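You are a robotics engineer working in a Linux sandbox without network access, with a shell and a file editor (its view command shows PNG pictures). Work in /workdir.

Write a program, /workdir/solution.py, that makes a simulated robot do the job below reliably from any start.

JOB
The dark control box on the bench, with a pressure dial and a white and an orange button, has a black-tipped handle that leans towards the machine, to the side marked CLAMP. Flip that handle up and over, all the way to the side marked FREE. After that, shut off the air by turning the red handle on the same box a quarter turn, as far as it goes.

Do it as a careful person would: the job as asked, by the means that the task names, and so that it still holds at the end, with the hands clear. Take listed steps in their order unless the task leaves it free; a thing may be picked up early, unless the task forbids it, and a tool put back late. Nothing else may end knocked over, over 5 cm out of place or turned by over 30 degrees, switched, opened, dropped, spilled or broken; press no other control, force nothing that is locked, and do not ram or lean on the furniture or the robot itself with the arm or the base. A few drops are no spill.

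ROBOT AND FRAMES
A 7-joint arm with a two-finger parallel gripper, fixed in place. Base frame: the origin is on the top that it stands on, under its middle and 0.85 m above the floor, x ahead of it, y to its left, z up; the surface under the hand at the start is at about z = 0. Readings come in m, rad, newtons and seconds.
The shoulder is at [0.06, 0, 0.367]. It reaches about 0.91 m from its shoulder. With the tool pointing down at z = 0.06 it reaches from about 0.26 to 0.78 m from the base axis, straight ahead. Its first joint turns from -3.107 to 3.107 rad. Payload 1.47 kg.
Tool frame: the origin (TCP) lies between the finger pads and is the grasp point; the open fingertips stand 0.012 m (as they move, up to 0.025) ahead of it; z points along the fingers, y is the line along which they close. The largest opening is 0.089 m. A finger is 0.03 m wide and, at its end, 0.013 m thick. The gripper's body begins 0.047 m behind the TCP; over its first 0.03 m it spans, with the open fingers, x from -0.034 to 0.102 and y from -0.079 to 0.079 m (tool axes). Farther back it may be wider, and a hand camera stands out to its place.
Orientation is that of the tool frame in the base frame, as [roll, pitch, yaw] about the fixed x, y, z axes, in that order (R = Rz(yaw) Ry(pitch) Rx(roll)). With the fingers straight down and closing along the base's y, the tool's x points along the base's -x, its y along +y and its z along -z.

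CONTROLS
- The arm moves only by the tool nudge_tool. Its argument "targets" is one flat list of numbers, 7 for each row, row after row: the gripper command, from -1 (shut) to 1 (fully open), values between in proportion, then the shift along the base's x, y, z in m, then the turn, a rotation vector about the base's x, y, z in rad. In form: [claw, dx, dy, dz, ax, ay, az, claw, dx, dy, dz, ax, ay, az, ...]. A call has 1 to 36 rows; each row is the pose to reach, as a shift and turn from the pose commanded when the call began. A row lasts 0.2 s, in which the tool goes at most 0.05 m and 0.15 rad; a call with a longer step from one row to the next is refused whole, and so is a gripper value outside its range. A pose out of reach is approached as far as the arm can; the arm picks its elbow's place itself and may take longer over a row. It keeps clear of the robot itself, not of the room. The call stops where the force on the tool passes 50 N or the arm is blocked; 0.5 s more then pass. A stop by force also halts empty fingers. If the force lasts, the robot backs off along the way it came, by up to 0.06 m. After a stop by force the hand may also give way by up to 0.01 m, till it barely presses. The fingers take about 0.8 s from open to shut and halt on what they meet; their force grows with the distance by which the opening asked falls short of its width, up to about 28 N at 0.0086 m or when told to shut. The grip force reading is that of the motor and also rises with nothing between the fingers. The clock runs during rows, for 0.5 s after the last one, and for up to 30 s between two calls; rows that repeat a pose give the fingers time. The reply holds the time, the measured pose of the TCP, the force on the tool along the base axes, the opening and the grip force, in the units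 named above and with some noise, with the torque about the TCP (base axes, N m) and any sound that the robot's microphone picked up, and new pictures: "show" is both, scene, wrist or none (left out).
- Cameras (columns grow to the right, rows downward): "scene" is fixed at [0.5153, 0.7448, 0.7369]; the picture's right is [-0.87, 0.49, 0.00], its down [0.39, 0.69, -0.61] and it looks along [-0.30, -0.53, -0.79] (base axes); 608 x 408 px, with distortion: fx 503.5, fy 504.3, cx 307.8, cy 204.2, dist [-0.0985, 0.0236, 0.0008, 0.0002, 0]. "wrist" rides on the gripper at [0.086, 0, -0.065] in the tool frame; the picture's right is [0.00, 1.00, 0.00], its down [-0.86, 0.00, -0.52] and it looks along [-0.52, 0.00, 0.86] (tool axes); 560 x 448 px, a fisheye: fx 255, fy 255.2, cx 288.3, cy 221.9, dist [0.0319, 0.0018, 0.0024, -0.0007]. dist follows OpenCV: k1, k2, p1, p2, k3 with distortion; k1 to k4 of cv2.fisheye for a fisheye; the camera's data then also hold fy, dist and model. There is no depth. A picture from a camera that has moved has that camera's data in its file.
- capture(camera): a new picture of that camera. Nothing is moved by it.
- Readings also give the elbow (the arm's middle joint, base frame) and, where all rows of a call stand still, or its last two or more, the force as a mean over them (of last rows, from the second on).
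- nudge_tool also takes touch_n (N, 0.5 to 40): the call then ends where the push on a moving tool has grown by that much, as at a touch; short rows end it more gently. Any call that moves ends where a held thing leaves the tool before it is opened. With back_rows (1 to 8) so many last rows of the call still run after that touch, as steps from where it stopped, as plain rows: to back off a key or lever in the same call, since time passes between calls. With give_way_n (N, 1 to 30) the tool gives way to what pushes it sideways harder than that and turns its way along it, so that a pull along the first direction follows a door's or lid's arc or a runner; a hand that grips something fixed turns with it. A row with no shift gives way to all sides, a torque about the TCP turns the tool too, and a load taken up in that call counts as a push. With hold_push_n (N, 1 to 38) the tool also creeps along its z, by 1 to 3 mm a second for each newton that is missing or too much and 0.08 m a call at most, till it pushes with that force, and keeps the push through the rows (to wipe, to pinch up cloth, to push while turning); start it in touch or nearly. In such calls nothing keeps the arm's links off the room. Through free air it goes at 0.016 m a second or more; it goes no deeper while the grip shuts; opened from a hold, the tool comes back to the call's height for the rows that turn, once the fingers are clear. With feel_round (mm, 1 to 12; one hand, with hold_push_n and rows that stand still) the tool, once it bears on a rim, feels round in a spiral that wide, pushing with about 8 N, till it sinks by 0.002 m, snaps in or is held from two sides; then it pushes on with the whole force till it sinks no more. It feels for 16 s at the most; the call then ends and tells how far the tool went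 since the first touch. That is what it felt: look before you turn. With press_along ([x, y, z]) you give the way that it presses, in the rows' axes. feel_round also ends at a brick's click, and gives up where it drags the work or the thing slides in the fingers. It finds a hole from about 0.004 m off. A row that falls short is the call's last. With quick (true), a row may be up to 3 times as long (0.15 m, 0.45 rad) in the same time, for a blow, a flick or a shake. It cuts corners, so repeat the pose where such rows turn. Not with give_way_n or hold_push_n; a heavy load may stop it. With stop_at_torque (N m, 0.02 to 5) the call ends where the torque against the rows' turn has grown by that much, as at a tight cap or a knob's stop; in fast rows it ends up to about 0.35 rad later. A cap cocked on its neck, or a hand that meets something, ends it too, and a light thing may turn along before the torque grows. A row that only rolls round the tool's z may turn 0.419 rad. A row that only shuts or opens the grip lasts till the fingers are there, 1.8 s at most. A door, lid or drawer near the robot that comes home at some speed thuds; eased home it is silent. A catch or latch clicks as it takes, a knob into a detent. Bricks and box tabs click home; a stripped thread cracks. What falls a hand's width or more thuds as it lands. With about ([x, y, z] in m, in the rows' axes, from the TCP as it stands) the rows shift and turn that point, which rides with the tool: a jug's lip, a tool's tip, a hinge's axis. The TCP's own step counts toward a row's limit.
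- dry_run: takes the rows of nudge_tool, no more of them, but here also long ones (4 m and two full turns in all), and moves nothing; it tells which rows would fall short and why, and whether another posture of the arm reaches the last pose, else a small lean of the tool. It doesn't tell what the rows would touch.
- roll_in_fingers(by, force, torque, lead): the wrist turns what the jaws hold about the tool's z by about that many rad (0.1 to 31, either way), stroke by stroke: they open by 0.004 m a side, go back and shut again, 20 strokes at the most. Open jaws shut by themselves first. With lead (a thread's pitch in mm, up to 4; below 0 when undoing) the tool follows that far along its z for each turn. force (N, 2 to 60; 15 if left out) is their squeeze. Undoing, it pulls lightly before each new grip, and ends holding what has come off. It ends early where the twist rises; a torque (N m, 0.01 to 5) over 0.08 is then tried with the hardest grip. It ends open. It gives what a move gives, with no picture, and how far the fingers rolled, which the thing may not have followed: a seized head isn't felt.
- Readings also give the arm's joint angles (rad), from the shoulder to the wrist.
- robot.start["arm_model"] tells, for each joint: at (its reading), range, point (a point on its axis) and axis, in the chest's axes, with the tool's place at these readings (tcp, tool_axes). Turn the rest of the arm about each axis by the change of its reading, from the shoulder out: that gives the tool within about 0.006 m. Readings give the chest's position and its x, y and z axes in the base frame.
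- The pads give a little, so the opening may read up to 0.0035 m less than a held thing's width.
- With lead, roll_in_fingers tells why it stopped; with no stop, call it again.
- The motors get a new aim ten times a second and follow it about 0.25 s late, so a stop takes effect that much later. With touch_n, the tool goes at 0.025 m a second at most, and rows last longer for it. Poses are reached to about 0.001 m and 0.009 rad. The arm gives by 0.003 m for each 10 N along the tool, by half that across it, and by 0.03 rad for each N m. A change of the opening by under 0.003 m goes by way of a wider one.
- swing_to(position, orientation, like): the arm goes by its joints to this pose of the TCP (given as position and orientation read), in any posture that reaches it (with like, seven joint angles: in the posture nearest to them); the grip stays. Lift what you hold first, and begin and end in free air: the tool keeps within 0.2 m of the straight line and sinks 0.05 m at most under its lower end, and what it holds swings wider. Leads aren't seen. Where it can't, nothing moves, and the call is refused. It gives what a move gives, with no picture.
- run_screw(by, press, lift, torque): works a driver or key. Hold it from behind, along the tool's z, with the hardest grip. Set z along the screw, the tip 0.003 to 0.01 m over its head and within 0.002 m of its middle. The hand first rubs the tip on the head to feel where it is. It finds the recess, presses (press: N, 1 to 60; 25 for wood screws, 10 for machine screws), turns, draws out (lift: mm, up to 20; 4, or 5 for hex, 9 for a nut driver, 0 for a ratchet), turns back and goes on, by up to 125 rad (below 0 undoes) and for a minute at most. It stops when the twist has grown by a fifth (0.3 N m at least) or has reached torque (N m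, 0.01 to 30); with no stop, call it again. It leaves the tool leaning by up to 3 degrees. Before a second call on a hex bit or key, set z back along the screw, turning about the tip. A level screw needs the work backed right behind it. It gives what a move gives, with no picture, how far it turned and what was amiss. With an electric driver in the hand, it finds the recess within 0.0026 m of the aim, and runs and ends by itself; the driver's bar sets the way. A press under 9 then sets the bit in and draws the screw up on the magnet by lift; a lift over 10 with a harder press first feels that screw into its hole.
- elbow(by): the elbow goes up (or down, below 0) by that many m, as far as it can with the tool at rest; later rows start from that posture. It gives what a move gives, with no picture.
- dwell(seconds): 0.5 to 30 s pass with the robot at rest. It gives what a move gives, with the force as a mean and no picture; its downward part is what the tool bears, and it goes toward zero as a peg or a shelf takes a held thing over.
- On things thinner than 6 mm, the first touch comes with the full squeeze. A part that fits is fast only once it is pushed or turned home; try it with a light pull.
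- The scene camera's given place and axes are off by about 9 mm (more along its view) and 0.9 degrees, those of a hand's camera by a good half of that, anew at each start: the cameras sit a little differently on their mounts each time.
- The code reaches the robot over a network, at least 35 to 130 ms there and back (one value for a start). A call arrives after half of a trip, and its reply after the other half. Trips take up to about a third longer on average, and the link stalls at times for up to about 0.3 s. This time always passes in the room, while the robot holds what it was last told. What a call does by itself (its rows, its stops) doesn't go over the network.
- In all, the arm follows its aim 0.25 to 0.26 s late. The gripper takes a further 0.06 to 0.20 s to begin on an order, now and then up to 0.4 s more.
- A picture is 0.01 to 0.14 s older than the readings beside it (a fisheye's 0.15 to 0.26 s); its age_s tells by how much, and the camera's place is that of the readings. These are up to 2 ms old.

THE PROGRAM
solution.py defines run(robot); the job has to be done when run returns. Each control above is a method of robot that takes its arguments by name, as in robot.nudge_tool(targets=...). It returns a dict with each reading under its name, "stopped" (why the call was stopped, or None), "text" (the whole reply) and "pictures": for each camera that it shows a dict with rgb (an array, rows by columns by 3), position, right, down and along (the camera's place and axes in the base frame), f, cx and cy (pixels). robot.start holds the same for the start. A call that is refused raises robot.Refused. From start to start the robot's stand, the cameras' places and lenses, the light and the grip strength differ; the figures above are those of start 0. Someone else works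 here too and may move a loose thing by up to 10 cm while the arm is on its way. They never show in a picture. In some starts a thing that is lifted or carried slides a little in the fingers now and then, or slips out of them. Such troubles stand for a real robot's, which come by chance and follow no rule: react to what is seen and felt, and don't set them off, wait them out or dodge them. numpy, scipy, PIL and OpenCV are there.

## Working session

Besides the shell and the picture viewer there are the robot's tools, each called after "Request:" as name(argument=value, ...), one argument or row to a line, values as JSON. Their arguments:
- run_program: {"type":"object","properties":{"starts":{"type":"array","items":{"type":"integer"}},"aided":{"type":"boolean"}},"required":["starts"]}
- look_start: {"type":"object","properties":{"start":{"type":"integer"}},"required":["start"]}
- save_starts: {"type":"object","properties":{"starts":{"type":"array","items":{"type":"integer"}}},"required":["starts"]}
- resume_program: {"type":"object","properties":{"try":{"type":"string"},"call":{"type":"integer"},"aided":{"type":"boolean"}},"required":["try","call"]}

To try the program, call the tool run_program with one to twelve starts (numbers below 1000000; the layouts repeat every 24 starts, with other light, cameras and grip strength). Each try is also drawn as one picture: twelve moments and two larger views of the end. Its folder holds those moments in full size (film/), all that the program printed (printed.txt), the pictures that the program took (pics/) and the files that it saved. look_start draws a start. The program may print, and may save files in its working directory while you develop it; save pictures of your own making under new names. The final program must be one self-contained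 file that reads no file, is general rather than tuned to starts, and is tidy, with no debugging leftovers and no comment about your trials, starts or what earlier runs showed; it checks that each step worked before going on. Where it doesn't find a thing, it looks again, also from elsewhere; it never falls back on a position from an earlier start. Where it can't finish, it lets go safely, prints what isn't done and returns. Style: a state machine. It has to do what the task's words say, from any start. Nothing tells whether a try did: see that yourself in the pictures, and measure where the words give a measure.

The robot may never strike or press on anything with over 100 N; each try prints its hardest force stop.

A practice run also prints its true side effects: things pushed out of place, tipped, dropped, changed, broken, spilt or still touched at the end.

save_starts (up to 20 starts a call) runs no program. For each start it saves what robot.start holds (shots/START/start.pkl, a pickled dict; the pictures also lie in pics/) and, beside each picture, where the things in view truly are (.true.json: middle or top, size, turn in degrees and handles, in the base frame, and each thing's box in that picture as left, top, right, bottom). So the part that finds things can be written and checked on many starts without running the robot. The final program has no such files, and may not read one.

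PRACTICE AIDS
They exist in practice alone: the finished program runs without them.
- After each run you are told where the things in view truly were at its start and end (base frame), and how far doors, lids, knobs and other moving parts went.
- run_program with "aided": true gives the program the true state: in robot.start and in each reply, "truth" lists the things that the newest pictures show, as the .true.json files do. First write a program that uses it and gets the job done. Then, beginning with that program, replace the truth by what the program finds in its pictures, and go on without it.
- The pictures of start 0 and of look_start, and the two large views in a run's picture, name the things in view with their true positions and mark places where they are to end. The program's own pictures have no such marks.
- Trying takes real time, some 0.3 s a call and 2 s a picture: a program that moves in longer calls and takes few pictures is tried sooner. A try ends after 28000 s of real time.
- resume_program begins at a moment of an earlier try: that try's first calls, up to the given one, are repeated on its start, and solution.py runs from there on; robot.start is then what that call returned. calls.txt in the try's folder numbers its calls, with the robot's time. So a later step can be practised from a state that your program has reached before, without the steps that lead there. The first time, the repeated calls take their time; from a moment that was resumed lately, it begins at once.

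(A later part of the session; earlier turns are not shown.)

```bash
cd /workdir && cp dev/main.py solution.py && sed -n '1,22p;264,560p' solution.py; grep -nE "open\(|truth|_Spy|pickle|json" solution.py; wc -l solution.py
```

```text
"""Free the clamp, then shut off the air, at the control box on the bench.

A state machine finds the box, measures it with the hand camera and then, for
the black-tipped lever and the red valve handle in turn, looks at the handle,
grips it, carries it about its upright axis until its stop is felt, lets go and
looks again to see that it has arrived.

Lengths are in metres, angles in radians. A heading is an angle about the
vertical, anticlockwise as seen from above.
"""
from collections import Counter
from dataclasses import dataclass
from enum import Enum, auto
from itertools import product

import cv2
import numpy as np
from scipy.ndimage import gaussian_filter, map_coordinates
from scipy.optimize import least_squares
from scipy.spatial.transform import Rotation

DEG = np.pi / 180


def measure_heading(view, box, mount, control):
    """The handle's heading in the box's frame, or None if it isn't seen."""
    pivot = box.middle(control.pivot)

    def contrast(heading):
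        pixel, _ = view.locate(control.pivot, pivot, box.heading + heading, 0.004, mount)
        rim, inward = view.outline(control.handle, box.handle_middle(control, heading),
                                   box.heading + heading, mount)
        return view.contrast(control.handle.cue, rim + pixel - view.project(pivot, mount), inward)

    coarse = max(np.arange(control.goal - 6 * DEG, control.start + 7 * DEG, 2 * DEG), key=contrast)
    heading = max(coarse + np.linspace(-1.5, 1.5, 13) * DEG, key=contrast)
    return heading if contrast(heading) > MIN_CONTRAST else None


# -------------------------------------------------------------------- motion

OPEN, HALF_OPEN, SHUT = 1.0, 0.0, -1.0
ROW_SHIFT, ROW_TURN, MAX_ROWS = 0.04, 0.13, 36
SETTLING_ROWS = 3
MAX_SHORTFALL = 0.015


class Trouble(Exception):
    """A step did not work."""


class Arm:
    """Moves the tool through poses, each a position and a rotation in the base frame."""

    def __init__(self, robot):
        self.robot = robot
        self.reply = robot.start
        self.camera_offset = self.rotation.inv().apply(
            robot.start["pictures"]["wrist"]["position"] - self.position)

    @property
    def position(self):
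        return np.array(self.reply["position"])

    @property
    def rotation(self):
        return Rotation.from_euler("xyz", self.reply["orientation"])

    @property
    def heading(self):
        return heading_of(self.rotation.apply([1.0, 0.0, 0.0]))

    def follow(self, poses, claw, **limits):
        """Go through the poses, one a row; tell whether that ended without a stop."""
        for first in range(0, len(poses), MAX_ROWS):
            position, undo = self.position, self.rotation.inv()
            rows = [[claw, *(p - position), *(r * undo).as_rotvec()]
                    for p, r in poses[first:first + MAX_ROWS]]
            self.reply = self.robot.nudge_tool(targets=np.ravel(rows).tolist(), **limits)
            if self.reply["stopped"]:
                return False
        return True

    def set_claw(self, claw):
        self.reply = self.robot.nudge_tool(targets=[claw] + [0.0] * 6)

    def move(self, position, rotation, claw, row_shift=ROW_SHIFT, **limits):
        """Go straight to the pose, through free air, and come to rest."""
        shift = position - self.position
        turn = (rotation * self.rotation.inv()).as_rotvec()
        rows = 1 + int(max(np.linalg.norm(shift) / row_shift, np.linalg.norm(turn) / ROW_TURN))
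        poses = [(self.position + k * shift, Rotation.from_rotvec(k * turn) * self.rotation)
                 for k in np.arange(1, rows + 1) / rows]
        if not self.follow(poses + poses[-1:] * SETTLING_ROWS, claw, **limits):
            raise Trouble(f"a move was stopped ({self.reply['stopped']})")
        if np.linalg.norm(position - self.position) > MAX_SHORTFALL:
            raise Trouble("a move fell short")

    def rise_to(self, height, claw):
        if self.position[2] < height - 0.005:
            self.move(np.r_[self.position[:2], height], self.rotation, claw)

    def pose_for_camera(self, place, rotation):
        return place - rotation.apply(self.camera_offset), rotation

    def look(self, camera):
        return View(self.robot.capture(camera=camera)["pictures"][camera])


# ------------------------------------------------------------- state machine

TRAVEL_HEIGHT = 0.35    # clears what stands on the bench
LOOKOUT_RADIUS = 0.45
LOOKOUT_BEARINGS = (45 * DEG, 10 * DEG, -35 * DEG, 10 * DEG, 60 * DEG)
# The camera's place from the box's middle, and the tool's heading and lean.
# Turning and leaning the hand between the pictures reveals how its camera sits.
SURVEY_VIEWS = (((-0.04, -0.01, 0.24), 180 * DEG, 10 * DEG),
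                ((0.00, -0.01, 0.22), 100 * DEG, 25 * DEG),
                ((0.00, 0.06, 0.21), 90 * DEG, -10 * DEG),
                ((0.05, 0.00, 0.22), 25 * DEG, 10 * DEG))
LAST_VIEW = ((0.0, 0.0, 0.23), 90 * DEG, 5 * DEG)
INSPECT_HEIGHT = 0.17   # of the camera over a handle
HOVER_HEIGHT = 0.04     # of the TCP over its gripping place
CLEAR_HEIGHT = 0.10     # of the TCP over the red bar, to cross the box
GRIP_ACCURACY, WIDTH_TOLERANCE = 0.0012, 0.004
SLOW_ZONE, OVERTRAVEL, STALL = 5 * DEG, 7 * DEG, 0.6 * DEG
GOAL_TOLERANCE = 2.5 * DEG
MAX_APPROACHES, MAX_PUSHES, MAX_TURNS, MAX_TROUBLES = 4, 5, 3, 3


class State(Enum):
    FIND = auto()
    SEARCH = auto()
    SURVEY = auto()
    INSPECT = auto()
    GRIP = auto()
    SWING = auto()
    SEAT = auto()
    RELEASE = auto()
    CONFIRM = auto()
    RECOVER = auto()
    GIVE_UP = auto()
    END = auto()


class Job:
    """Each state has a method of its name, which gives the next state."""

    def __init__(self, robot):
        self.robot = robot
        self.arm = Arm(robot)
        self.views = [View(picture) for picture in robot.start["pictures"].values()]
        self.lookouts = list(LOOKOUT_BEARINGS)
        self.box = None
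        self.mount = NO_MOUNT_ERROR
        self.pending = list(CONTROLS)
        self.headings = {control: control.start for control in CONTROLS}
        self.turns = Counter()
        self.troubles = 0

    def run(self):
        state = State.FIND
        while state is not State.END:
            try:
                state = getattr(self, state.name.lower())()
            except (Trouble, self.robot.Refused) as trouble:
                print(f"{state.name}: {trouble}")
                self.troubles += 1
                state = State.RECOVER if self.troubles <= MAX_TROUBLES else State.GIVE_UP

    @property
    def control(self):
        return self.pending[0]

    def find(self):
        """Seek the box in the newest pictures."""
        self.box = next(filter(None, map(spot_box, self.views)), None)
        return State.SURVEY if self.box else State.SEARCH

    def search(self):
        """Take the arm to the next lookout and get new pictures from both cameras."""
        if not self.lookouts:
            print("The control box was not found.")
            return State.GIVE_UP
        bearing = self.lookouts.pop(0)
        self.arm.rise_to(TRAVEL_HEIGHT, OPEN)
        self.arm.move(about_z(bearing).apply([LOOKOUT_RADIUS, 0.0, TRAVEL_HEIGHT]),
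                      fingers_down(bearing + 135 * DEG), OPEN)
        self.views = [self.arm.look("wrist"), self.arm.look("scene")]
        return State.FIND

    def survey(self):
        """Measure the box, and how the hand camera sits, from several sides."""
        position, rotation = self.pose_over_box(*SURVEY_VIEWS[0])
        self.arm.rise_to(TRAVEL_HEIGHT, OPEN)
        self.arm.move(np.r_[position[:2], TRAVEL_HEIGHT], rotation, OPEN)
        views = []
        for viewpoint in SURVEY_VIEWS:
            self.arm.move(*self.pose_over_box(*viewpoint), OPEN)
            views.append(self.arm.look("wrist"))
            if len(views) == 1:
                self.box = spot_box(views[0])
                if not self.box:
                    raise Trouble("the box is not under the hand")
        measured = measure_box(views, self.box, self.headings[VALVE])
        if not measured:
            raise Trouble("the pictures of the box disagree")
        self.box, self.mount = measured
        print(f"Box measured: red handle at {self.box.origin.round(4)}, "
              f"lever's hub at {self.box.middle(HUB).round(4)}.")
        return State.INSPECT if self.pending else State.CONFIRM

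    def inspect(self):
        """See from above where the handle stands; go on only when it is at its goal."""
        control, heading = self.control, self.headings[self.control]
        over = (self.box.middle(control.pivot) + self.box.handle_middle(control, heading)) / 2
        rotation = self.grip_pose(heading)[1]
        self.arm.move(*self.arm.pose_for_camera(over + INSPECT_HEIGHT * UP, rotation), HALF_OPEN)
        if self.seen_at_goal(self.arm.look("wrist"), control):
            self.pending.pop(0)
            return State.INSPECT if self.pending else State.CONFIRM
        if self.turns[control] >= MAX_TURNS:
            print(f"The {control.name} does not reach its goal without being forced.")
            return State.GIVE_UP
        return State.GRIP

    def grip(self):
        """Come down round the handle, shut the fingers and check what they hold."""
        position, rotation = self.grip_pose(self.headings[self.control])
        self.arm.move(position + HOVER_HEIGHT * UP, rotation, HALF_OPEN)
        for _ in range(MAX_APPROACHES):
            self.arm.move(position, rotation, HALF_OPEN, row_shift=0.005, touch_n=5)
            if np.linalg.norm(position - self.arm.position) < GRIP_ACCURACY:
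                break
        self.arm.set_claw(SHUT)
        width = self.arm.reply["width"]
        if abs(width - self.control.width) > WIDTH_TOLERANCE:
            raise Trouble(f"the fingers shut to {width} m, which is not the handle's width")
        return State.SWING

    def swing(self):
        """Carry the handle to just short of its end stop."""
        self.turns[self.control] += 1
        if self.carry(self.control.goal + SLOW_ZONE, 3.5 * DEG, self.control.swing_limit):
            return State.SEAT
        print(f"The swing met resistance ({self.arm.reply['stopped']}).")
        return State.RELEASE

    def seat(self):
        """Ease the handle on with light pushes until it goes no further."""
        goal = self.control.goal
        for _ in range(MAX_PUSHES):
            before = self.held_heading()
            self.carry(goal - OVERTRAVEL, 0.8 * DEG, self.control.stop_limit)
            after = self.held_heading()
            if before - after < STALL and after < goal + GOAL_TOLERANCE:
                break
        return State.RELEASE

    def release(self):
        self.let_go()
        return State.INSPECT

    def confirm(self):
        """With the hand clear, see that both handles have stayed at their goals."""
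        self.arm.move(*self.pose_over_box(*LAST_VIEW), OPEN)
        view = self.arm.look("wrist")
        self.pending = [c for c in CONTROLS if not self.seen_at_goal(view, c)]
        if self.pending:
            raise Trouble("a handle has not stayed at its goal")
        print("Done: the lever is at FREE and the air is shut off.")
        return State.END

    def recover(self):
        """Get clear and begin again with new pictures from elsewhere."""
        self.let_go()
        return State.SEARCH

    def give_up(self):
        try:
            self.let_go()
        except (Trouble, self.robot.Refused) as trouble:
            print(f"The hand could not get clear: {trouble}")
        print("Not done: " + ("; ".join(c.task for c in self.pending) or "the last check") + ".")
        return State.END

    def pose_over_box(self, offset, heading, lean):
        return self.arm.pose_for_camera(self.box.point(BOX_MIDDLE + offset),
                                        fingers_down(self.box.heading + heading, lean))

    def grip_pose(self, heading):
        """The tool's pose on the present handle when that stands at the heading."""
        middle = self.box.handle_middle(self.control, heading)
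        return (middle + self.control.grip_rise * UP,
                fingers_down(self.box.heading + heading + np.pi))

    def held_heading(self):
        """The held handle's heading, told by the hand's place or, on the axis, by its turn."""
        if self.control.handle is self.control.pivot:
            heading = self.arm.heading - np.pi
        else:
            heading = heading_of(self.arm.position - self.box.middle(self.control.pivot))
        return wrap(heading - self.box.heading)

    def carry(self, heading, step, limit):
        """Turn the held handle clockwise to the heading; tell whether the load stayed low."""
        angle = max(self.held_heading() - heading, 0.0)
        pivot = self.box.middle(self.control.pivot)
        turns = [about_z(-a) for a in np.linspace(0, angle, int(np.ceil(angle / step)) + 1)[1:]]
        poses = [(pivot + turn.apply(self.arm.position - pivot), turn * self.arm.rotation)
                 for turn in turns]
        unhindered = self.arm.follow(poses, SHUT, **limit)
        self.headings[self.control] = self.held_heading()
        return unhindered

    def seen_at_goal(self, view, control):
        heading = measure_heading(view, self.box, self.mount, control)
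        if heading is None:
            raise Trouble(f"the {control.name} is not to be seen")
573 solution.py
```

Request:
run_program(
  starts=[300,301,302,303,304,305,306,307,308,309,310,311],
)

```text
start 300: the program ran to its end; ended at 70 s after 35 calls; force stops 0; side effects: none; picture: runs/013_start300/film.png
truly, at the start (base frame, m): clamp lever middle [0.452, 0.463, 0.075], turned to 60.0 degrees (shut 0.0, open 60.0); air valve middle [0.215, 0.475, 0.075], turned to 90.0 degrees (shut 0.0, open 90.0); gauge lift lever middle [0.058, 0.395, 0.192], turned to -0.0 degrees (shut 0.0, open 55.0); height comparator middle [0.01, 0.445, 0.125], turned -90.0 degrees; tool holder middle [-0.225, 0.475, 0.125], turned 0.0 degrees; gauge block middle [-0.04, 0.295, 0.02], turned 0.0 degrees; gauge block middle [0.015, 0.295, 0.015], turned 0.0 degrees; rejected bracket middle [0.115, 0.355, 0.018], turned -82.0 degrees; rubber stamp middle [-0.2, 0.34, 0.039], turned 0.0 degrees; tool holder middle [-0.31, 0.475, 0.13], turned 0.0 degrees; drilled bracket middle [0.106, 0.238, 0.022], turned -2.0 degrees; sponge middle [-0.13, 0.225, 0.016]; load tilt button middle [0.28, 0.465, 0.053], slid to -0.0 (shut 0.0, open 0.004); chip brush middle [-0.062, 0.155, 0.008], turned 0.0 degrees; drilled bracket middle [0.106, 0.16, 0.022], turned 3.0 degrees; finished parts tray middle [0.17, 0.2, 0.012], turned -90.0 degrees
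truly, at the end (base frame, m): clamp lever middle [0.422, 0.463, 0.075], turned to -0.0 degrees (shut 0.0, open 60.0); air valve middle [0.215, 0.475, 0.075], turned to 0.0 degrees (shut 0.0, open 90.0); pressure gauge needle middle [0.302, 0.509, 0.085], turned to -119.4 degrees (shut -121.0, open 121.0); level button middle [0.338, 0.465, 0.053], slid to -0.0 (shut 0.0, open 0.004); load tilt button middle [0.28, 0.465, 0.053], slid to -0.0 (shut 0.0, open 0.004); undrilled bracket middle [0.338, 0.24, 0.022], turned -4.0 degrees; gauge lift lever middle [0.058, 0.395, 0.192], turned to -0.0 degrees (shut 0.0, open 55.0); undrilled bracket middle [0.4, 0.238, 0.022], turned 1.0 degrees; undrilled bracket middle [0.462, 0.239, 0.022], turned -3.0 degrees; rejected bracket middle [0.115, 0.355, 0.018], turned -82.0 degrees; blank parts tray middle [0.4, 0.2, 0.012], turned -90.0 degrees; undrilled bracket middle [0.338, 0.159, 0.022], turned 3.0 degrees; undrilled bracket middle [0.4, 0.16, 0.022], turned -1.0 degrees; finished parts tray middle [0.17, 0.2, 0.012], turned -90.0 degrees; gauge plunger middle [0.01, 0.42, 0.104], slid to -0.0 (shut 0.0, open 0.025); first gripper left jaw middle [0.575, 0.316, 0.013], slid to 0.0 (shut 0.0, open 0.005)
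truly, parts that move: clamp lever turns from 0 (shut) to 60 (open) degrees: 60 at the start, -0 to 60 on the way, -0 at the end; air valve turns from 0 (shut) to 90 (open) degrees: 90 at the start, -0 to 90 on the way, 0 at the end; gauge lift lever turns from 0 (shut) to 55 (open) degrees: -0 at the start, -0 to -0 on the way, -0 at the end; load tilt button slides from 0 (shut) to 4 (open) mm: -0 at the start, -0 to -0 on the way, -0 at the end; level button slides from 0 (shut) to 4 (open) mm: -0 at the start, -0 to -0 on the way, -0 at the end; first gripper left jaw slides from 0 (shut) to 5 (open) mm: 0 at the start, 0 to 0 on the way, 0 at the end; first gripper right jaw slides from 0 (shut) to 5 (open) mm: 0 at the start, 0 to 0 on the way, 0 at the end; gauge plunger slides from 0 (shut) to 25 (open) mm: -0 at the start, -0 to -0 on the way, -0 at the end
Box measured: red handle at [0.215  0.4751 0.0756], lever's hub at [0.437  0.4901 0.0676].
The black-tipped lever is 60.0 degrees from its goal.
The black-tipped lever is 0.0 degrees from its goal.
The red handle is 90.0 degrees from its goal.
The red handle is 0.0 degrees from its goal.
The black-tipped lever is -0.3 degrees from its goal.
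The red handle is 0.0 degrees from its goal.
Done: the lever is at FREE and the air is shut off.

start 301: the program ran to its end; ended at 74 s after 39 calls; force stops 0; side effects: none; picture: runs/013_start301/film.png
truly, at the start (base frame, m): clamp lever middle [0.552, 0.463, 0.075], turned to 60.0 degrees (shut 0.0, open 60.0); air valve middle [0.315, 0.475, 0.075], turned to 90.0 degrees (shut 0.0, open 90.0); gauge lift lever middle [0.158, 0.395, 0.192], turned to -0.0 degrees (shut 0.0, open 55.0); load tilt button middle [0.38, 0.465, 0.053], slid to -0.0 (shut 0.0, open 0.004); level button middle [0.438, 0.465, 0.053], slid to -0.0 (shut 0.0, open 0.004); rejected bracket middle [0.215, 0.355, 0.018], turned -82.0 degrees; gauge plunger middle [0.11, 0.42, 0.104], slid to -0.0 (shut 0.0, open 0.025); undrilled bracket middle [0.438, 0.24, 0.022], turned -4.0 degrees; drilled bracket middle [0.206, 0.238, 0.022], turned -2.0 degrees; height comparator middle [0.11, 0.445, 0.125], turned -90.0 degrees; finished parts tray middle [0.27, 0.2, 0.012], turned -90.0 degrees; undrilled bracket middle [0.5, 0.238, 0.022], turned 1.0 degrees; gauge block middle [0.115, 0.295, 0.015], turned 0.0 degrees; undrilled bracket middle [0.438, 0.159, 0.022], turned 3.0 degrees; drilled bracket middle [0.206, 0.16, 0.022], turned 3.0 degrees; blank parts tray middle [0.5, 0.2, 0.012], turned -90.0 degrees
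truly, at the end (base frame, m): clamp lever middle [0.522, 0.463, 0.075], turned to -0.0 degrees (shut 0.0, open 60.0); air valve middle [0.315, 0.475, 0.075], turned to 0.0 degrees (shut 0.0, open 90.0); pressure gauge needle middle [0.402, 0.509, 0.085], turned to -119.4 degrees (shut -121.0, open 121.0); level button middle [0.438, 0.465, 0.053], slid to -0.0 (shut 0.0, open 0.004); load tilt button middle [0.38, 0.465, 0.053], slid to -0.0 (shut 0.0, open 0.004); undrilled bracket middle [0.438, 0.24, 0.022], turned -4.0 degrees; gauge lift lever middle [0.158, 0.395, 0.192], turned to -0.0 degrees (shut 0.0, open 55.0); undrilled bracket middle [0.5, 0.238, 0.022], turned 1.0 degrees; undrilled bracket middle [0.562, 0.239, 0.022], turned -3.0 degrees; rejected bracket middle [0.215, 0.355, 0.018], turned -82.0 degrees; blank parts tray middle [0.5, 0.2, 0.012], turned -90.0 degrees; undrilled bracket middle [0.438, 0.159, 0.022], turned 3.0 degrees; undrilled bracket middle [0.5, 0.16, 0.022], turned -1.0 degrees; finished parts tray middle [0.27, 0.2, 0.012], turned -90.0 degrees; gauge plunger middle [0.11, 0.42, 0.104], slid to -0.0 (shut 0.0, open 0.025); drilled bracket middle [0.206, 0.238, 0.022], turned -2.0 degrees
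truly, parts that move: clamp lever turns from 0 (shut) to 60 (open) degrees: 60 at the start, -0 to 60 on the way, -0 at the end; air valve turns from 0 (shut) to 90 (open) degrees: 90 at the start, -0 to 90 on the way, 0 at the end; gauge lift lever turns from 0 (shut) to 55 (open) degrees: -0 at the start, -0 to -0 on the way, -0 at the end; load tilt button slides from 0 (shut) to 4 (open) mm: -0 at the start, -0 to -0 on the way, -0 at the end; level button slides from 0 (shut) to 4 (open) mm: -0 at the start, -0 to -0 on the way, -0 at the end; gauge plunger slides from 0 (shut) to 25 (open) mm: -0 at the start, -0 to -0 on the way, -0 at the end; first gripper left jaw slides from 0 (shut) to 5 (open) mm: 0 at the start, 0 to 0 on the way, 0 at the end; first gripper right jaw slides from 0 (shut) to 5 (open) mm: 0 at the start, 0 to 0 on the way, 0 at the end
Box measured: red handle at [0.3147 0.4743 0.0756], lever's hub at [0.5367 0.4891 0.0676].
The black-tipped lever is 60.0 degrees from its goal.
The black-tipped lever is 0.0 degrees from its goal.
The red handle is 90.3 degrees from its goal.
The red handle is 0.3 degrees from its goal.
The black-tipped lever is -0.3 degrees from its goal.
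The red handle is 0.0 degrees from its goal.
Done: the lever is at FREE and the air is shut off.

start 302: the program ran to its end; ended at 70 s after 37 calls; force stops 0; side effects: none; picture: runs/013_start302/film.png
truly, at the start (base frame, m): clamp lever middle [0.502, 0.463, 0.075], turned to 60.0 degrees (shut 0.0, open 60.0); air valve middle [0.265, 0.475, 0.075], turned to 90.0 degrees (shut 0.0, open 90.0); gauge lift lever middle [0.108, 0.395, 0.192], turned to -0.0 degrees (shut 0.0, open 55.0); height comparator middle [0.06, 0.445, 0.125], turned -90.0 degrees; load tilt button middle [0.33, 0.465, 0.053], slid to -0.0 (shut 0.0, open 0.004); rejected bracket middle [0.165, 0.355, 0.018], turned -82.0 degrees; level button middle [0.388, 0.465, 0.053], slid to -0.0 (shut 0.0, open 0.004); gauge block middle [0.065, 0.295, 0.015], turned 0.0 degrees; drilled bracket middle [0.156, 0.238, 0.022], turned -2.0 degrees; gauge block middle [0.01, 0.295, 0.02], turned 0.0 degrees; finished parts tray middle [0.22, 0.2, 0.012], turned -90.0 degrees; drilled bracket middle [0.156, 0.16, 0.022], turned 3.0 degrees; undrilled bracket middle [0.388, 0.24, 0.022], turned -4.0 degrees; undrilled bracket middle [0.45, 0.238, 0.022], turned 1.0 degrees; undrilled bracket middle [0.388, 0.159, 0.022], turned 3.0 degrees; chip brush middle [-0.012, 0.155, 0.008], turned 0.0 degrees
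truly, at the end (base frame, m): clamp lever middle [0.472, 0.463, 0.075], turned to -0.0 degrees (shut 0.0, open 60.0); air valve middle [0.265, 0.475, 0.075], turned to 0.0 degrees (shut 0.0, open 90.0); level button middle [0.388, 0.465, 0.053], slid to -0.0 (shut 0.0, open 0.004); load tilt button middle [0.33, 0.465, 0.053], slid to -0.0 (shut 0.0, open 0.004); undrilled bracket middle [0.388, 0.24, 0.022], turned -4.0 degrees; gauge lift lever middle [0.108, 0.395, 0.192], turned to -0.0 degrees (shut 0.0, open 55.0); undrilled bracket middle [0.45, 0.238, 0.022], turned 1.0 degrees; undrilled bracket middle [0.512, 0.239, 0.022], turned -3.0 degrees; rejected bracket middle [0.165, 0.355, 0.018], turned -82.0 degrees; blank parts tray middle [0.45, 0.2, 0.012], turned -90.0 degrees; undrilled bracket middle [0.388, 0.159, 0.022], turned 3.0 degrees; undrilled bracket middle [0.45, 0.16, 0.022], turned -1.0 degrees; finished parts tray middle [0.22, 0.2, 0.012], turned -90.0 degrees; gauge plunger middle [0.06, 0.42, 0.104], slid to -0.0 (shut 0.0, open 0.025); first gripper left jaw middle [0.625, 0.316, 0.013], slid to 0.0 (shut 0.0, open 0.005); drilled bracket middle [0.156, 0.238, 0.022], turned -2.0 degrees
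truly, parts that move: clamp lever turns from 0 (shut) to 60 (open) degrees: 60 at the start, -0 to 60 on the way, -0 at the end; air valve turns from 0 (shut) to 90 (open) degrees: 90 at the start, -0 to 90 on the way, 0 at the end; gauge lift lever turns from 0 (shut) to 55 (open) degrees: -0 at the start, -0 to -0 on the way, -0 at the end; load tilt button slides from 0 (shut) to 4 (open) mm: -0 at the start, -0 to -0 on the way, -0 at the end; level button slides from 0 (shut) to 4 (open) mm: -0 at the start, -0 to -0 on the way, -0 at the end; first gripper left jaw slides from 0 (shut) to 5 (open) mm: 0 at the start, 0 to 0 on the way, 0 at the end; first gripper right jaw slides from 0 (shut) to 5 (open) mm: 0 at the start, 0 to 0 on the way, 0 at the end; gauge plunger slides from 0 (shut) to 25 (open) mm: -0 at the start, -0 to -0 on the way, -0 at the end
Box measured: red handle at [0.2649 0.4749 0.0755], lever's hub at [0.4869 0.49   0.0675].
The black-tipped lever is 60.0 degrees from its goal.
The black-tipped lever is 0.0 degrees from its goal.
The red handle is 90.0 degrees from its goal.
The red handle is 0.3 degrees from its goal.
The black-tipped lever is -0.3 degrees from its goal.
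The red handle is 0.3 degrees from its goal.
Done: the lever is at FREE and the air is shut off.

start 303: the program ran to its end; ended at 69 s after 36 calls; force stops 0; side effects: none; picture: runs/013_start303/film.png
truly, at the start (base frame, m): clamp lever middle [0.452, 0.463, 0.075], turned to 60.0 degrees (shut 0.0, open 60.0); air valve middle [0.215, 0.475, 0.075], turned to 90.0 degrees (shut 0.0, open 90.0); level button middle [0.338, 0.465, 0.053], slid to -0.0 (shut 0.0, open 0.004); undrilled bracket middle [0.4, 0.238, 0.022], turned 1.0 degrees; undrilled bracket middle [0.462, 0.239, 0.022], turned -3.0 degrees; undrilled bracket middle [0.338, 0.24, 0.022], turned -4.0 degrees; load tilt button middle [0.28, 0.465, 0.053], slid to -0.0 (shut 0.0, open 0.004); blank parts tray middle [0.4, 0.2, 0.012], turned -90.0 degrees; first gripper left jaw middle [0.575, 0.316, 0.013], slid to 0.0 (shut 0.0, open 0.005); undrilled bracket middle [0.4, 0.16, 0.022], turned -1.0 degrees; undrilled bracket middle [0.462, 0.158, 0.022], turned 4.0 degrees; first gripper right jaw middle [0.605, 0.316, 0.013], slid to 0.0 (shut 0.0, open 0.005); double gripper middle [0.576, 0.22, 0.023], turned -90.0 degrees; undrilled bracket middle [0.338, 0.159, 0.022], turned 3.0 degrees; gauge lift lever middle [0.058, 0.395, 0.192], turned to -0.0 degrees (shut 0.0, open 55.0); second gripper left jaw middle [0.575, 0.124, 0.013], slid to 0.0 (shut 0.0, open 0.005)
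truly, at the end (base frame, m): clamp lever middle [0.422, 0.463, 0.075], turned to -0.0 degrees (shut 0.0, open 60.0); air valve middle [0.215, 0.475, 0.075], turned to 0.1 degrees (shut 0.0, open 90.0); pressure gauge needle middle [0.302, 0.509, 0.085], turned to -119.4 degrees (shut -121.0, open 121.0); level button middle [0.338, 0.465, 0.053], slid to -0.0 (shut 0.0, open 0.004); load tilt button middle [0.28, 0.465, 0.053], slid to -0.0 (shut 0.0, open 0.004); undrilled bracket middle [0.338, 0.24, 0.022], turned -4.0 degrees; gauge lift lever middle [0.058, 0.395, 0.192], turned to -0.0 degrees (shut 0.0, open 55.0); undrilled bracket middle [0.4, 0.238, 0.022], turned 1.0 degrees; undrilled bracket middle [0.462, 0.239, 0.022], turned -3.0 degrees; rejected bracket middle [0.115, 0.355, 0.018], turned -82.0 degrees; blank parts tray middle [0.4, 0.2, 0.012], turned -90.0 degrees; undrilled bracket middle [0.338, 0.159, 0.022], turned 3.0 degrees; undrilled bracket middle [0.4, 0.16, 0.022], turned -1.0 degrees; finished parts tray middle [0.17, 0.2, 0.012], turned -90.0 degrees; gauge plunger middle [0.01, 0.42, 0.104], slid to -0.0 (shut 0.0, open 0.025); first gripper left jaw middle [0.575, 0.316, 0.013], slid to 0.0 (shut 0.0, open 0.005)
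truly, parts that move: clamp lever turns from 0 (shut) to 60 (open) degrees: 60 at the start, -0 to 60 on the way, -0 at the end; air valve turns from 0 (shut) to 90 (open) degrees: 90 at the start, 0 to 90 on the way, 0.1 at the end; level button slides from 0 (shut) to 4 (open) mm: -0 at the start, -0 to -0 on the way, -0 at the end; load tilt button slides from 0 (shut) to 4 (open) mm: -0 at the start, -0 to -0 on the way, -0 at the end; first gripper left jaw slides from 0 (shut) to 5 (open) mm: 0 at the start, 0 to 0 on the way, 0 at the end; first gripper right jaw slides from 0 (shut) to 5 (open) mm: 0 at the start, 0 to 0 on the way, 0 at the end; gauge lift lever turns from 0 (shut) to 55 (open) degrees: -0 at the start, -0 to -0 on the way, -0 at the end; second gripper left jaw slides from 0 (shut) to 5 (open) mm: 0 at the start, 0 to 0 on the way, 0 at the end
Box measured: red handle at [0.2142 0.4745 0.0757], lever's hub at [0.4361 0.4906 0.0677].
The black-tipped lever is 60.0 degrees from its goal.
The black-tipped lever is 0.0 degrees from its goal.
The red handle is 90.0 degrees from its goal.
The red handle is -0.2 degrees from its goal.
The black-tipped lever is -0.3 degrees from its goal.
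The red handle is 0.3 degrees from its goal.
Done: the lever is at FREE and the air is shut off.

start 304: the program ran to its end; ended at 72 s after 37 calls; force stops 0; side effects: none; picture: runs/013_start304/film.png
truly, at the start (base frame, m): clamp lever middle [0.552, 0.463, 0.075], turned to 60.0 degrees (shut 0.0, open 60.0); air valve middle [0.315, 0.475, 0.075], turned to 90.0 degrees (shut 0.0, open 90.0); gauge lift lever middle [0.158, 0.395, 0.192], turned to -0.0 degrees (shut 0.0, open 55.0); undrilled bracket middle [0.438, 0.24, 0.022], turned -4.0 degrees; load tilt button middle [0.38, 0.465, 0.053], slid to -0.0 (shut 0.0, open 0.004); level button middle [0.438, 0.465, 0.053], slid to -0.0 (shut 0.0, open 0.004); undrilled bracket middle [0.5, 0.238, 0.022], turned 1.0 degrees; undrilled bracket middle [0.438, 0.159, 0.022], turned 3.0 degrees; blank parts tray middle [0.5, 0.2, 0.012], turned -90.0 degrees; undrilled bracket middle [0.562, 0.239, 0.022], turned -3.0 degrees; undrilled bracket middle [0.5, 0.16, 0.022], turned -1.0 degrees; finished parts tray middle [0.27, 0.2, 0.012], turned -90.0 degrees; rejected bracket middle [0.215, 0.355, 0.018], turned -82.0 degrees; drilled bracket middle [0.206, 0.238, 0.022], turned -2.0 degrees; undrilled bracket middle [0.562, 0.158, 0.022], turned 4.0 degrees; drilled bracket middle [0.206, 0.16, 0.022], turned 3.0 degrees
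truly, at the end (base frame, m): clamp lever middle [0.522, 0.463, 0.075], turned to -0.0 degrees (shut 0.0, open 60.0); air valve middle [0.315, 0.475, 0.075], turned to 0.0 degrees (shut 0.0, open 90.0); pressure gauge needle middle [0.402, 0.509, 0.085], turned to -119.4 degrees (shut -121.0, open 121.0); level button middle [0.438, 0.465, 0.053], slid to -0.0 (shut 0.0, open 0.004); load tilt button middle [0.38, 0.465, 0.053], slid to -0.0 (shut 0.0, open 0.004); undrilled bracket middle [0.438, 0.24, 0.022], turned -4.0 degrees; gauge lift lever middle [0.158, 0.395, 0.192], turned to -0.0 degrees (shut 0.0, open 55.0); undrilled bracket middle [0.5, 0.238, 0.022], turned 1.0 degrees; undrilled bracket middle [0.562, 0.239, 0.022], turned -3.0 degrees; rejected bracket middle [0.215, 0.355, 0.018], turned -82.0 degrees; blank parts tray middle [0.5, 0.2, 0.012], turned -90.0 degrees; undrilled bracket middle [0.438, 0.159, 0.022], turned 3.0 degrees; undrilled bracket middle [0.5, 0.16, 0.022], turned -1.0 degrees; finished parts tray middle [0.27, 0.2, 0.012], turned -90.0 degrees; gauge plunger middle [0.11, 0.42, 0.104], slid to -0.0 (shut 0.0, open 0.025); first gripper left jaw middle [0.675, 0.316, 0.013], slid to 0.0 (shut 0.0, open 0.005)
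truly, parts that move: clamp lever turns from 0 (shut) to 60 (open) degrees: 60 at the start, -0 to 60 on the way, -0 at the end; air valve turns from 0 (shut) to 90 (open) degrees: 90 at the start, -0 to 90 on the way, 0 at the end; gauge lift lever turns from 0 (shut) to 55 (open) degrees: -0 at the start, -0 to -0 on the way, -0 at the end; load tilt button slides from 0 (shut) to 4 (open) mm: -0 at the start, -0 to -0 on the way, -0 at the end; level button slides from 0 (shut) to 4 (open) mm: -0 at the start, -0 to -0 on the way, -0 at the end; first gripper left jaw slides from 0 (shut) to 5 (open) mm: 0 at the start, 0 to 0 on the way, 0 at the end; first gripper right jaw slides from 0 (shut) to 5 (open) mm: 0 at the start, 0 to 0 on the way, 0 at the end; gauge plunger slides from 0 (shut) to 25 (open) mm: -0 at the start, -0 to -0 on the way, -0 at the end
Box measured: red handle at [0.3148 0.4752 0.0753], lever's hub at [0.5369 0.4894 0.0673].
The black-tipped lever is 60.0 degrees from its goal.
The black-tipped lever is 0.0 degrees from its goal.
The red handle is 90.0 degrees from its goal.
The red handle is -0.5 degrees from its goal.
The black-tipped lever is -0.3 degrees from its goal.
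The red handle is 0.0 degrees from its goal.
Done: the lever is at FREE and the air is shut off.

start 305: the program ran to its end; ended at 72 s after 37 calls; force stops 0; side effects: none; picture: runs/013_start305/film.png
truly, at the start (base frame, m): clamp lever middle [0.502, 0.463, 0.075], turned to 60.0 degrees (shut 0.0, open 60.0); air valve middle [0.265, 0.475, 0.075], turned to 90.0 degrees (shut 0.0, open 90.0); gauge lift lever middle [0.108, 0.395, 0.192], turned to -0.0 degrees (shut 0.0, open 55.0); drilled bracket middle [0.156, 0.238, 0.022], turned -2.0 degrees; rejected bracket middle [0.165, 0.355, 0.018], turned -82.0 degrees; finished parts tray middle [0.22, 0.2, 0.012], turned -90.0 degrees; load tilt button middle [0.33, 0.465, 0.053], slid to -0.0 (shut 0.0, open 0.004); undrilled bracket middle [0.388, 0.24, 0.022], turned -4.0 degrees; gauge plunger middle [0.06, 0.42, 0.104], slid to -0.0 (shut 0.0, open 0.025); level button middle [0.388, 0.465, 0.053], slid to -0.0 (shut 0.0, open 0.004); drilled bracket middle [0.156, 0.16, 0.022], turned 3.0 degrees; undrilled bracket middle [0.388, 0.159, 0.022], turned 3.0 degrees; undrilled bracket middle [0.45, 0.238, 0.022], turned 1.0 degrees; gauge block middle [0.065, 0.295, 0.015], turned 0.0 degrees; blank parts tray middle [0.45, 0.2, 0.012], turned -90.0 degrees; height comparator middle [0.06, 0.445, 0.125], turned -90.0 degrees
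truly, at the end (base frame, m): clamp lever middle [0.472, 0.463, 0.075], turned to -0.0 degrees (shut 0.0, open 60.0); air valve middle [0.265, 0.475, 0.075], turned to 0.0 degrees (shut 0.0, open 90.0); pressure gauge needle middle [0.352, 0.509, 0.085], turned to -119.4 degrees (shut -121.0, open 121.0); level button middle [0.388, 0.465, 0.053], slid to -0.0 (shut 0.0, open 0.004); load tilt button middle [0.33, 0.465, 0.053], slid to -0.0 (shut 0.0, open 0.004); undrilled bracket middle [0.388, 0.24, 0.022], turned -4.0 degrees; gauge lift lever middle [0.108, 0.395, 0.192], turned to -0.0 degrees (shut 0.0, open 55.0); undrilled bracket middle [0.45, 0.238, 0.022], turned 1.0 degrees; undrilled bracket middle [0.512, 0.239, 0.022], turned -3.0 degrees; blank parts tray middle [0.45, 0.2, 0.012], turned -90.0 degrees; rejected bracket middle [0.165, 0.355, 0.018], turned -82.0 degrees; undrilled bracket middle [0.388, 0.159, 0.022], turned 3.0 degrees; undrilled bracket middle [0.45, 0.16, 0.022], turned -1.0 degrees; finished parts tray middle [0.22, 0.2, 0.012], turned -90.0 degrees; first gripper left jaw middle [0.625, 0.316, 0.013], slid to 0.0 (shut 0.0, open 0.005); gauge plunger middle [0.06, 0.42, 0.104], slid to -0.0 (shut 0.0, open 0.025)
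truly, parts that move: clamp lever turns from 0 (shut) to 60 (open) degrees: 60 at the start, -0 to 60 on the way, -0 at the end; air valve turns from 0 (shut) to 90 (open) degrees: 90 at the start, 0 to 90 on the way, 0 at the end; gauge lift lever turns from 0 (shut) to 55 (open) degrees: -0 at the start, -0 to -0 on the way, -0 at the end; load tilt button slides from 0 (shut) to 4 (open) mm: -0 at the start, -0 to -0 on the way, -0 at the end; gauge plunger slides from 0 (shut) to 25 (open) mm: -0 at the start, -0 to -0 on the way, -0 at the end; level button slides from 0 (shut) to 4 (open) mm: -0 at the start, -0 to -0 on the way, -0 at the end; first gripper left jaw slides from 0 (shut) to 5 (open) mm: 0 at the start, 0 to 0 on the way, 0 at the end; first gripper right jaw slides from 0 (shut) to 5 (open) mm: 0 at the start, 0 to 0 on the way, 0 at the end
Box measured: red handle at [0.2651 0.475  0.0761], lever's hub at [0.4871 0.4894 0.0681].
The black-tipped lever is 60.0 degrees from its goal.
The black-tipped lever is 0.0 degrees from its goal.
The red handle is 90.0 degrees from its goal.
The red handle is 0.0 degrees from its goal.
The black-tipped lever is -0.3 degrees from its goal.
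The red handle is 0.3 degrees from its goal.
Done: the lever is at FREE and the air is shut off.

start 306: the program ran to its end; ended at 72 s after 38 calls; force stops 0; side effects: none; picture: runs/013_start306/film.png
truly, at the start (base frame, m): clamp lever middle [0.552, 0.463, 0.075], turned to 60.0 degrees (shut 0.0, open 60.0); air valve middle [0.315, 0.475, 0.075], turned to 90.0 degrees (shut 0.0, open 90.0); gauge lift lever middle [0.158, 0.395, 0.192], turned to -0.0 degrees (shut 0.0, open 55.0); load tilt button middle [0.38, 0.465, 0.053], slid to -0.0 (shut 0.0, open 0.004); rejected bracket middle [0.215, 0.355, 0.018], turned -82.0 degrees; level button middle [0.438, 0.465, 0.053], slid to -0.0 (shut 0.0, open 0.004); drilled bracket middle [0.206, 0.238, 0.022], turned -2.0 degrees; finished parts tray middle [0.27, 0.2, 0.012], turned -90.0 degrees; undrilled bracket middle [0.438, 0.24, 0.022], turned -4.0 degrees; height comparator middle [0.11, 0.445, 0.125], turned -90.0 degrees; gauge block middle [0.115, 0.295, 0.015], turned 0.0 degrees; drilled bracket middle [0.206, 0.16, 0.022], turned 3.0 degrees; undrilled bracket middle [0.5, 0.238, 0.022], turned 1.0 degrees; undrilled bracket middle [0.438, 0.159, 0.022], turned 3.0 degrees; gauge block middle [0.06, 0.295, 0.02], turned 0.0 degrees; blank parts tray middle [0.5, 0.2, 0.012], turned -90.0 degrees
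truly, at the end (base frame, m): clamp lever middle [0.522, 0.463, 0.075], turned to -0.0 degrees (shut 0.0, open 60.0); air valve middle [0.315, 0.475, 0.075], turned to 0.0 degrees (shut 0.0, open 90.0); pressure gauge needle middle [0.402, 0.509, 0.085], turned to -119.4 degrees (shut -121.0, open 121.0); level button middle [0.438, 0.465, 0.053], slid to -0.0 (shut 0.0, open 0.004); load tilt button middle [0.38, 0.465, 0.053], slid to -0.0 (shut 0.0, open 0.004); undrilled bracket middle [0.438, 0.24, 0.022], turned -4.0 degrees; gauge lift lever middle [0.158, 0.395, 0.192], turned to -0.0 degrees (shut 0.0, open 55.0); undrilled bracket middle [0.5, 0.238, 0.022], turned 1.0 degrees; undrilled bracket middle [0.562, 0.239, 0.022], turned -3.0 degrees; rejected bracket middle [0.215, 0.355, 0.018], turned -82.0 degrees; blank parts tray middle [0.5, 0.2, 0.012], turned -90.0 degrees; undrilled bracket middle [0.438, 0.159, 0.022], turned 3.0 degrees; undrilled bracket middle [0.5, 0.16, 0.022], turned -1.0 degrees; finished parts tray middle [0.27, 0.2, 0.012], turned -90.0 degrees; gauge plunger middle [0.11, 0.42, 0.104], slid to -0.0 (shut 0.0, open 0.025); first gripper left jaw middle [0.675, 0.316, 0.013], slid to 0.0 (shut 0.0, open 0.005)
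truly, parts that move: clamp lever turns from 0 (shut) to 60 (open) degrees: 60 at the start, -0 to 60 on the way, -0 at the end; air valve turns from 0 (shut) to 90 (open) degrees: 90 at the start, -0 to 90 on the way, 0 at the end; gauge lift lever turns from 0 (shut) to 55 (open) degrees: -0 at the start, -0 to -0 on the way, -0 at the end; load tilt button slides from 0 (shut) to 4 (open) mm: -0 at the start, -0 to -0 on the way, -0 at the end; level button slides from 0 (shut) to 4 (open) mm: -0 at the start, -0 to -0 on the way, -0 at the end; first gripper left jaw slides from 0 (shut) to 5 (open) mm: 0 at the start, 0 to 0 on the way, 0 at the end; first gripper right jaw slides from 0 (shut) to 5 (open) mm: 0 at the start, 0 to 0 on the way, 0 at the end; gauge plunger slides from 0 (shut) to 25 (open) mm: -0 at the start, -0 to -0 on the way, -0 at the end
Box measured: red handle at [0.3143 0.4748 0.0761], lever's hub at [0.5363 0.4894 0.0681].
The black-tipped lever is 60.0 degrees from its goal.
The black-tipped lever is -0.3 degrees from its goal.
The red handle is 90.0 degrees from its goal.
The red handle is 0.3 degrees from its goal.
The black-tipped lever is -0.3 degrees from its goal.
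The red handle is 0.3 degrees from its goal.
Done: the lever is at FREE and the air is shut off.

start 307: the program ran to its end; ended at 71 s after 38 calls; force stops 0; side effects: none; picture: runs/013_start307/film.png
truly, at the start (base frame, m): clamp lever middle [0.502, 0.463, 0.075], turned to 60.0 degrees (shut 0.0, open 60.0); air valve middle [0.265, 0.475, 0.075], turned to 90.0 degrees (shut 0.0, open 90.0); level button middle [0.388, 0.465, 0.053], slid to -0.0 (shut 0.0, open 0.004); undrilled bracket middle [0.388, 0.24, 0.022], turned -4.0 degrees; load tilt button middle [0.33, 0.465, 0.053], slid to -0.0 (shut 0.0, open 0.004); undrilled bracket middle [0.45, 0.238, 0.022], turned 1.0 degrees; undrilled bracket middle [0.512, 0.239, 0.022], turned -3.0 degrees; gauge lift lever middle [0.108, 0.395, 0.192], turned to -0.0 degrees (shut 0.0, open 55.0); blank parts tray middle [0.45, 0.2, 0.012], turned -90.0 degrees; undrilled bracket middle [0.388, 0.159, 0.022], turned 3.0 degrees; undrilled bracket middle [0.45, 0.16, 0.022], turned -1.0 degrees; undrilled bracket middle [0.512, 0.158, 0.022], turned 4.0 degrees; finished parts tray middle [0.22, 0.2, 0.012], turned -90.0 degrees; rejected bracket middle [0.165, 0.355, 0.018], turned -82.0 degrees; first gripper left jaw middle [0.625, 0.316, 0.013], slid to 0.0 (shut 0.0, open 0.005); drilled bracket middle [0.156, 0.238, 0.022], turned -2.0 degrees
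truly, at the end (base frame, m): clamp lever middle [0.472, 0.463, 0.075], turned to -0.0 degrees (shut 0.0, open 60.0); air valve middle [0.265, 0.475, 0.075], turned to 0.0 degrees (shut 0.0, open 90.0); pressure gauge needle middle [0.352, 0.509, 0.085], turned to -119.4 degrees (shut -121.0, open 121.0); level button middle [0.388, 0.465, 0.053], slid to -0.0 (shut 0.0, open 0.004); load tilt button middle [0.33, 0.465, 0.053], slid to -0.0 (shut 0.0, open 0.004); undrilled bracket middle [0.388, 0.24, 0.022], turned -4.0 degrees; gauge lift lever middle [0.108, 0.395, 0.192], turned to -0.0 degrees (shut 0.0, open 55.0); undrilled bracket middle [0.45, 0.238, 0.022], turned 1.0 degrees; undrilled bracket middle [0.512, 0.239, 0.022], turned -3.0 degrees; rejected bracket middle [0.165, 0.355, 0.018], turned -82.0 degrees; blank parts tray middle [0.45, 0.2, 0.012], turned -90.0 degrees; undrilled bracket middle [0.388, 0.159, 0.022], turned 3.0 degrees; undrilled bracket middle [0.45, 0.16, 0.022], turned -1.0 degrees; finished parts tray middle [0.22, 0.2, 0.012], turned -90.0 degrees; gauge plunger middle [0.06, 0.42, 0.104], slid to -0.0 (shut 0.0, open 0.025); first gripper left jaw middle [0.625, 0.316, 0.013], slid to 0.0 (shut 0.0, open 0.005)
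truly, parts that move: clamp lever turns from 0 (shut) to 60 (open) degrees: 60 at the start, -0 to 60 on the way, -0 at the end; air valve turns from 0 (shut) to 90 (open) degrees: 90 at the start, -0 to 90 on the way, 0 at the end; level button slides from 0 (shut) to 4 (open) mm: -0 at the start, -0 to -0 on the way, -0 at the end; load tilt button slides from 0 (shut) to 4 (open) mm: -0 at the start, -0 to -0 on the way, -0 at the end; gauge lift lever turns from 0 (shut) to 55 (open) degrees: -0 at the start, -0 to -0 on the way, -0 at the end; first gripper left jaw slides from 0 (shut) to 5 (open) mm: 0 at the start, 0 to 0 on the way, 0 at the end; first gripper right jaw slides from 0 (shut) to 5 (open) mm: 0 at the start, 0 to 0 on the way, 0 at the end; gauge plunger slides from 0 (shut) to 25 (open) mm: -0 at the start, -0 to -0 on the way, -0 at the end
Box measured: red handle at [0.265  0.4743 0.0752], lever's hub at [0.4869 0.4898 0.0672].
The black-tipped lever is 60.0 degrees from its goal.
The black-tipped lever is 0.0 degrees from its goal.
The red handle is 90.0 degrees from its goal.
The red handle is 0.3 degrees from its goal.
The black-tipped lever is -0.3 degrees from its goal.
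The red handle is 0.3 degrees from its goal.
Done: the lever is at FREE and the air is shut off.

start 308: the program ran to its end; ended at 73 s after 38 calls; force stops 0; side effects: none; picture: runs/013_start308/film.png
truly, at the start (base frame, m): clamp lever middle [0.552, 0.463, 0.075], turned to 60.0 degrees (shut 0.0, open 60.0); air valve middle [0.315, 0.475, 0.075], turned to 90.0 degrees (shut 0.0, open 90.0); undrilled bracket middle [0.438, 0.24, 0.022], turned -4.0 degrees; undrilled bracket middle [0.5, 0.238, 0.022], turned 1.0 degrees; level button middle [0.438, 0.465, 0.053], slid to -0.0 (shut 0.0, open 0.004); undrilled bracket middle [0.562, 0.239, 0.022], turned -3.0 degrees; pressure gauge needle middle [0.411, 0.509, 0.094], turned to 24.0 degrees (shut -121.0, open 121.0); blank parts tray middle [0.5, 0.2, 0.012], turned -90.0 degrees; undrilled bracket middle [0.438, 0.159, 0.022], turned 3.0 degrees; undrilled bracket middle [0.5, 0.16, 0.022], turned -1.0 degrees; load tilt button middle [0.38, 0.465, 0.053], slid to -0.0 (shut 0.0, open 0.004); undrilled bracket middle [0.562, 0.158, 0.022], turned 4.0 degrees; gauge lift lever middle [0.158, 0.395, 0.192], turned to -0.0 degrees (shut 0.0, open 55.0); finished parts tray middle [0.27, 0.2, 0.012], turned -90.0 degrees; first gripper left jaw middle [0.675, 0.316, 0.013], slid to 0.0 (shut 0.0, open 0.005); double gripper middle [0.676, 0.22, 0.023], turned -90.0 degrees
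truly, at the end (base frame, m): clamp lever middle [0.522, 0.463, 0.075], turned to -0.0 degrees (shut 0.0, open 60.0); air valve middle [0.315, 0.475, 0.075], turned to 0.0 degrees (shut 0.0, open 90.0); pressure gauge needle middle [0.402, 0.509, 0.085], turned to -119.4 degrees (shut -121.0, open 121.0); level button middle [0.438, 0.465, 0.053], slid to -0.0 (shut 0.0, open 0.004); load tilt button middle [0.38, 0.465, 0.053], slid to -0.0 (shut 0.0, open 0.004); undrilled bracket middle [0.438, 0.24, 0.022], turned -4.0 degrees; gauge lift lever middle [0.158, 0.395, 0.192], turned to -0.0 degrees (shut 0.0, open 55.0); undrilled bracket middle [0.5, 0.238, 0.022], turned 1.0 degrees; undrilled bracket middle [0.562, 0.239, 0.022], turned -3.0 degrees; rejected bracket middle [0.215, 0.355, 0.018], turned -82.0 degrees; blank parts tray middle [0.5, 0.2, 0.012], turned -90.0 degrees; undrilled bracket middle [0.438, 0.159, 0.022], turned 3.0 degrees; undrilled bracket middle [0.5, 0.16, 0.022], turned -1.0 degrees; finished parts tray middle [0.27, 0.2, 0.012], turned -90.0 degrees; gauge plunger middle [0.11, 0.42, 0.104], slid to -0.0 (shut 0.0, open 0.025); first gripper left jaw middle [0.675, 0.316, 0.013], slid to 0.0 (shut 0.0, open 0.005)
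truly, parts that move: clamp lever turns from 0 (shut) to 60 (open) degrees: 60 at the start, -0 to 60 on the way, -0 at the end; air valve turns from 0 (shut) to 90 (open) degrees: 90 at the start, 0 to 90 on the way, 0 at the end; level button slides from 0 (shut) to 4 (open) mm: -0 at the start, -0 to -0 on the way, -0 at the end; pressure gauge needle turns from -121 (shut) to 121 (open) degrees: 24 at the start, -119.4 to 24 on the way, -119.4 at the end; load tilt button slides from 0 (shut) to 4 (open) mm: -0 at the start, -0 to -0 on the way, -0 at the end; gauge lift lever turns from 0 (shut) to 55 (open) degrees: -0 at the start, -0 to -0 on the way, -0 at the end; first gripper left jaw slides from 0 (shut) to 5 (open) mm: 0 at the start, 0 to 0 on the way, 0 at the end; first gripper right jaw slides from 0 (shut) to 5 (open) mm: 0 at the start, 0 to 0 on the way, 0 at the end
Box measured: red handle at [0.3152 0.4752 0.076 ], lever's hub at [0.5372 0.4902 0.068 ].
The black-tipped lever is 60.0 degrees from its goal.
The black-tipped lever is 0.0 degrees from its goal.
The red handle is 90.3 degrees from its goal.
The red handle is 0.0 degrees from its goal.
The black-tipped lever is -0.3 degrees from its goal.
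The red handle is 0.0 degrees from its goal.
Done: the lever is at FREE and the air is shut off.

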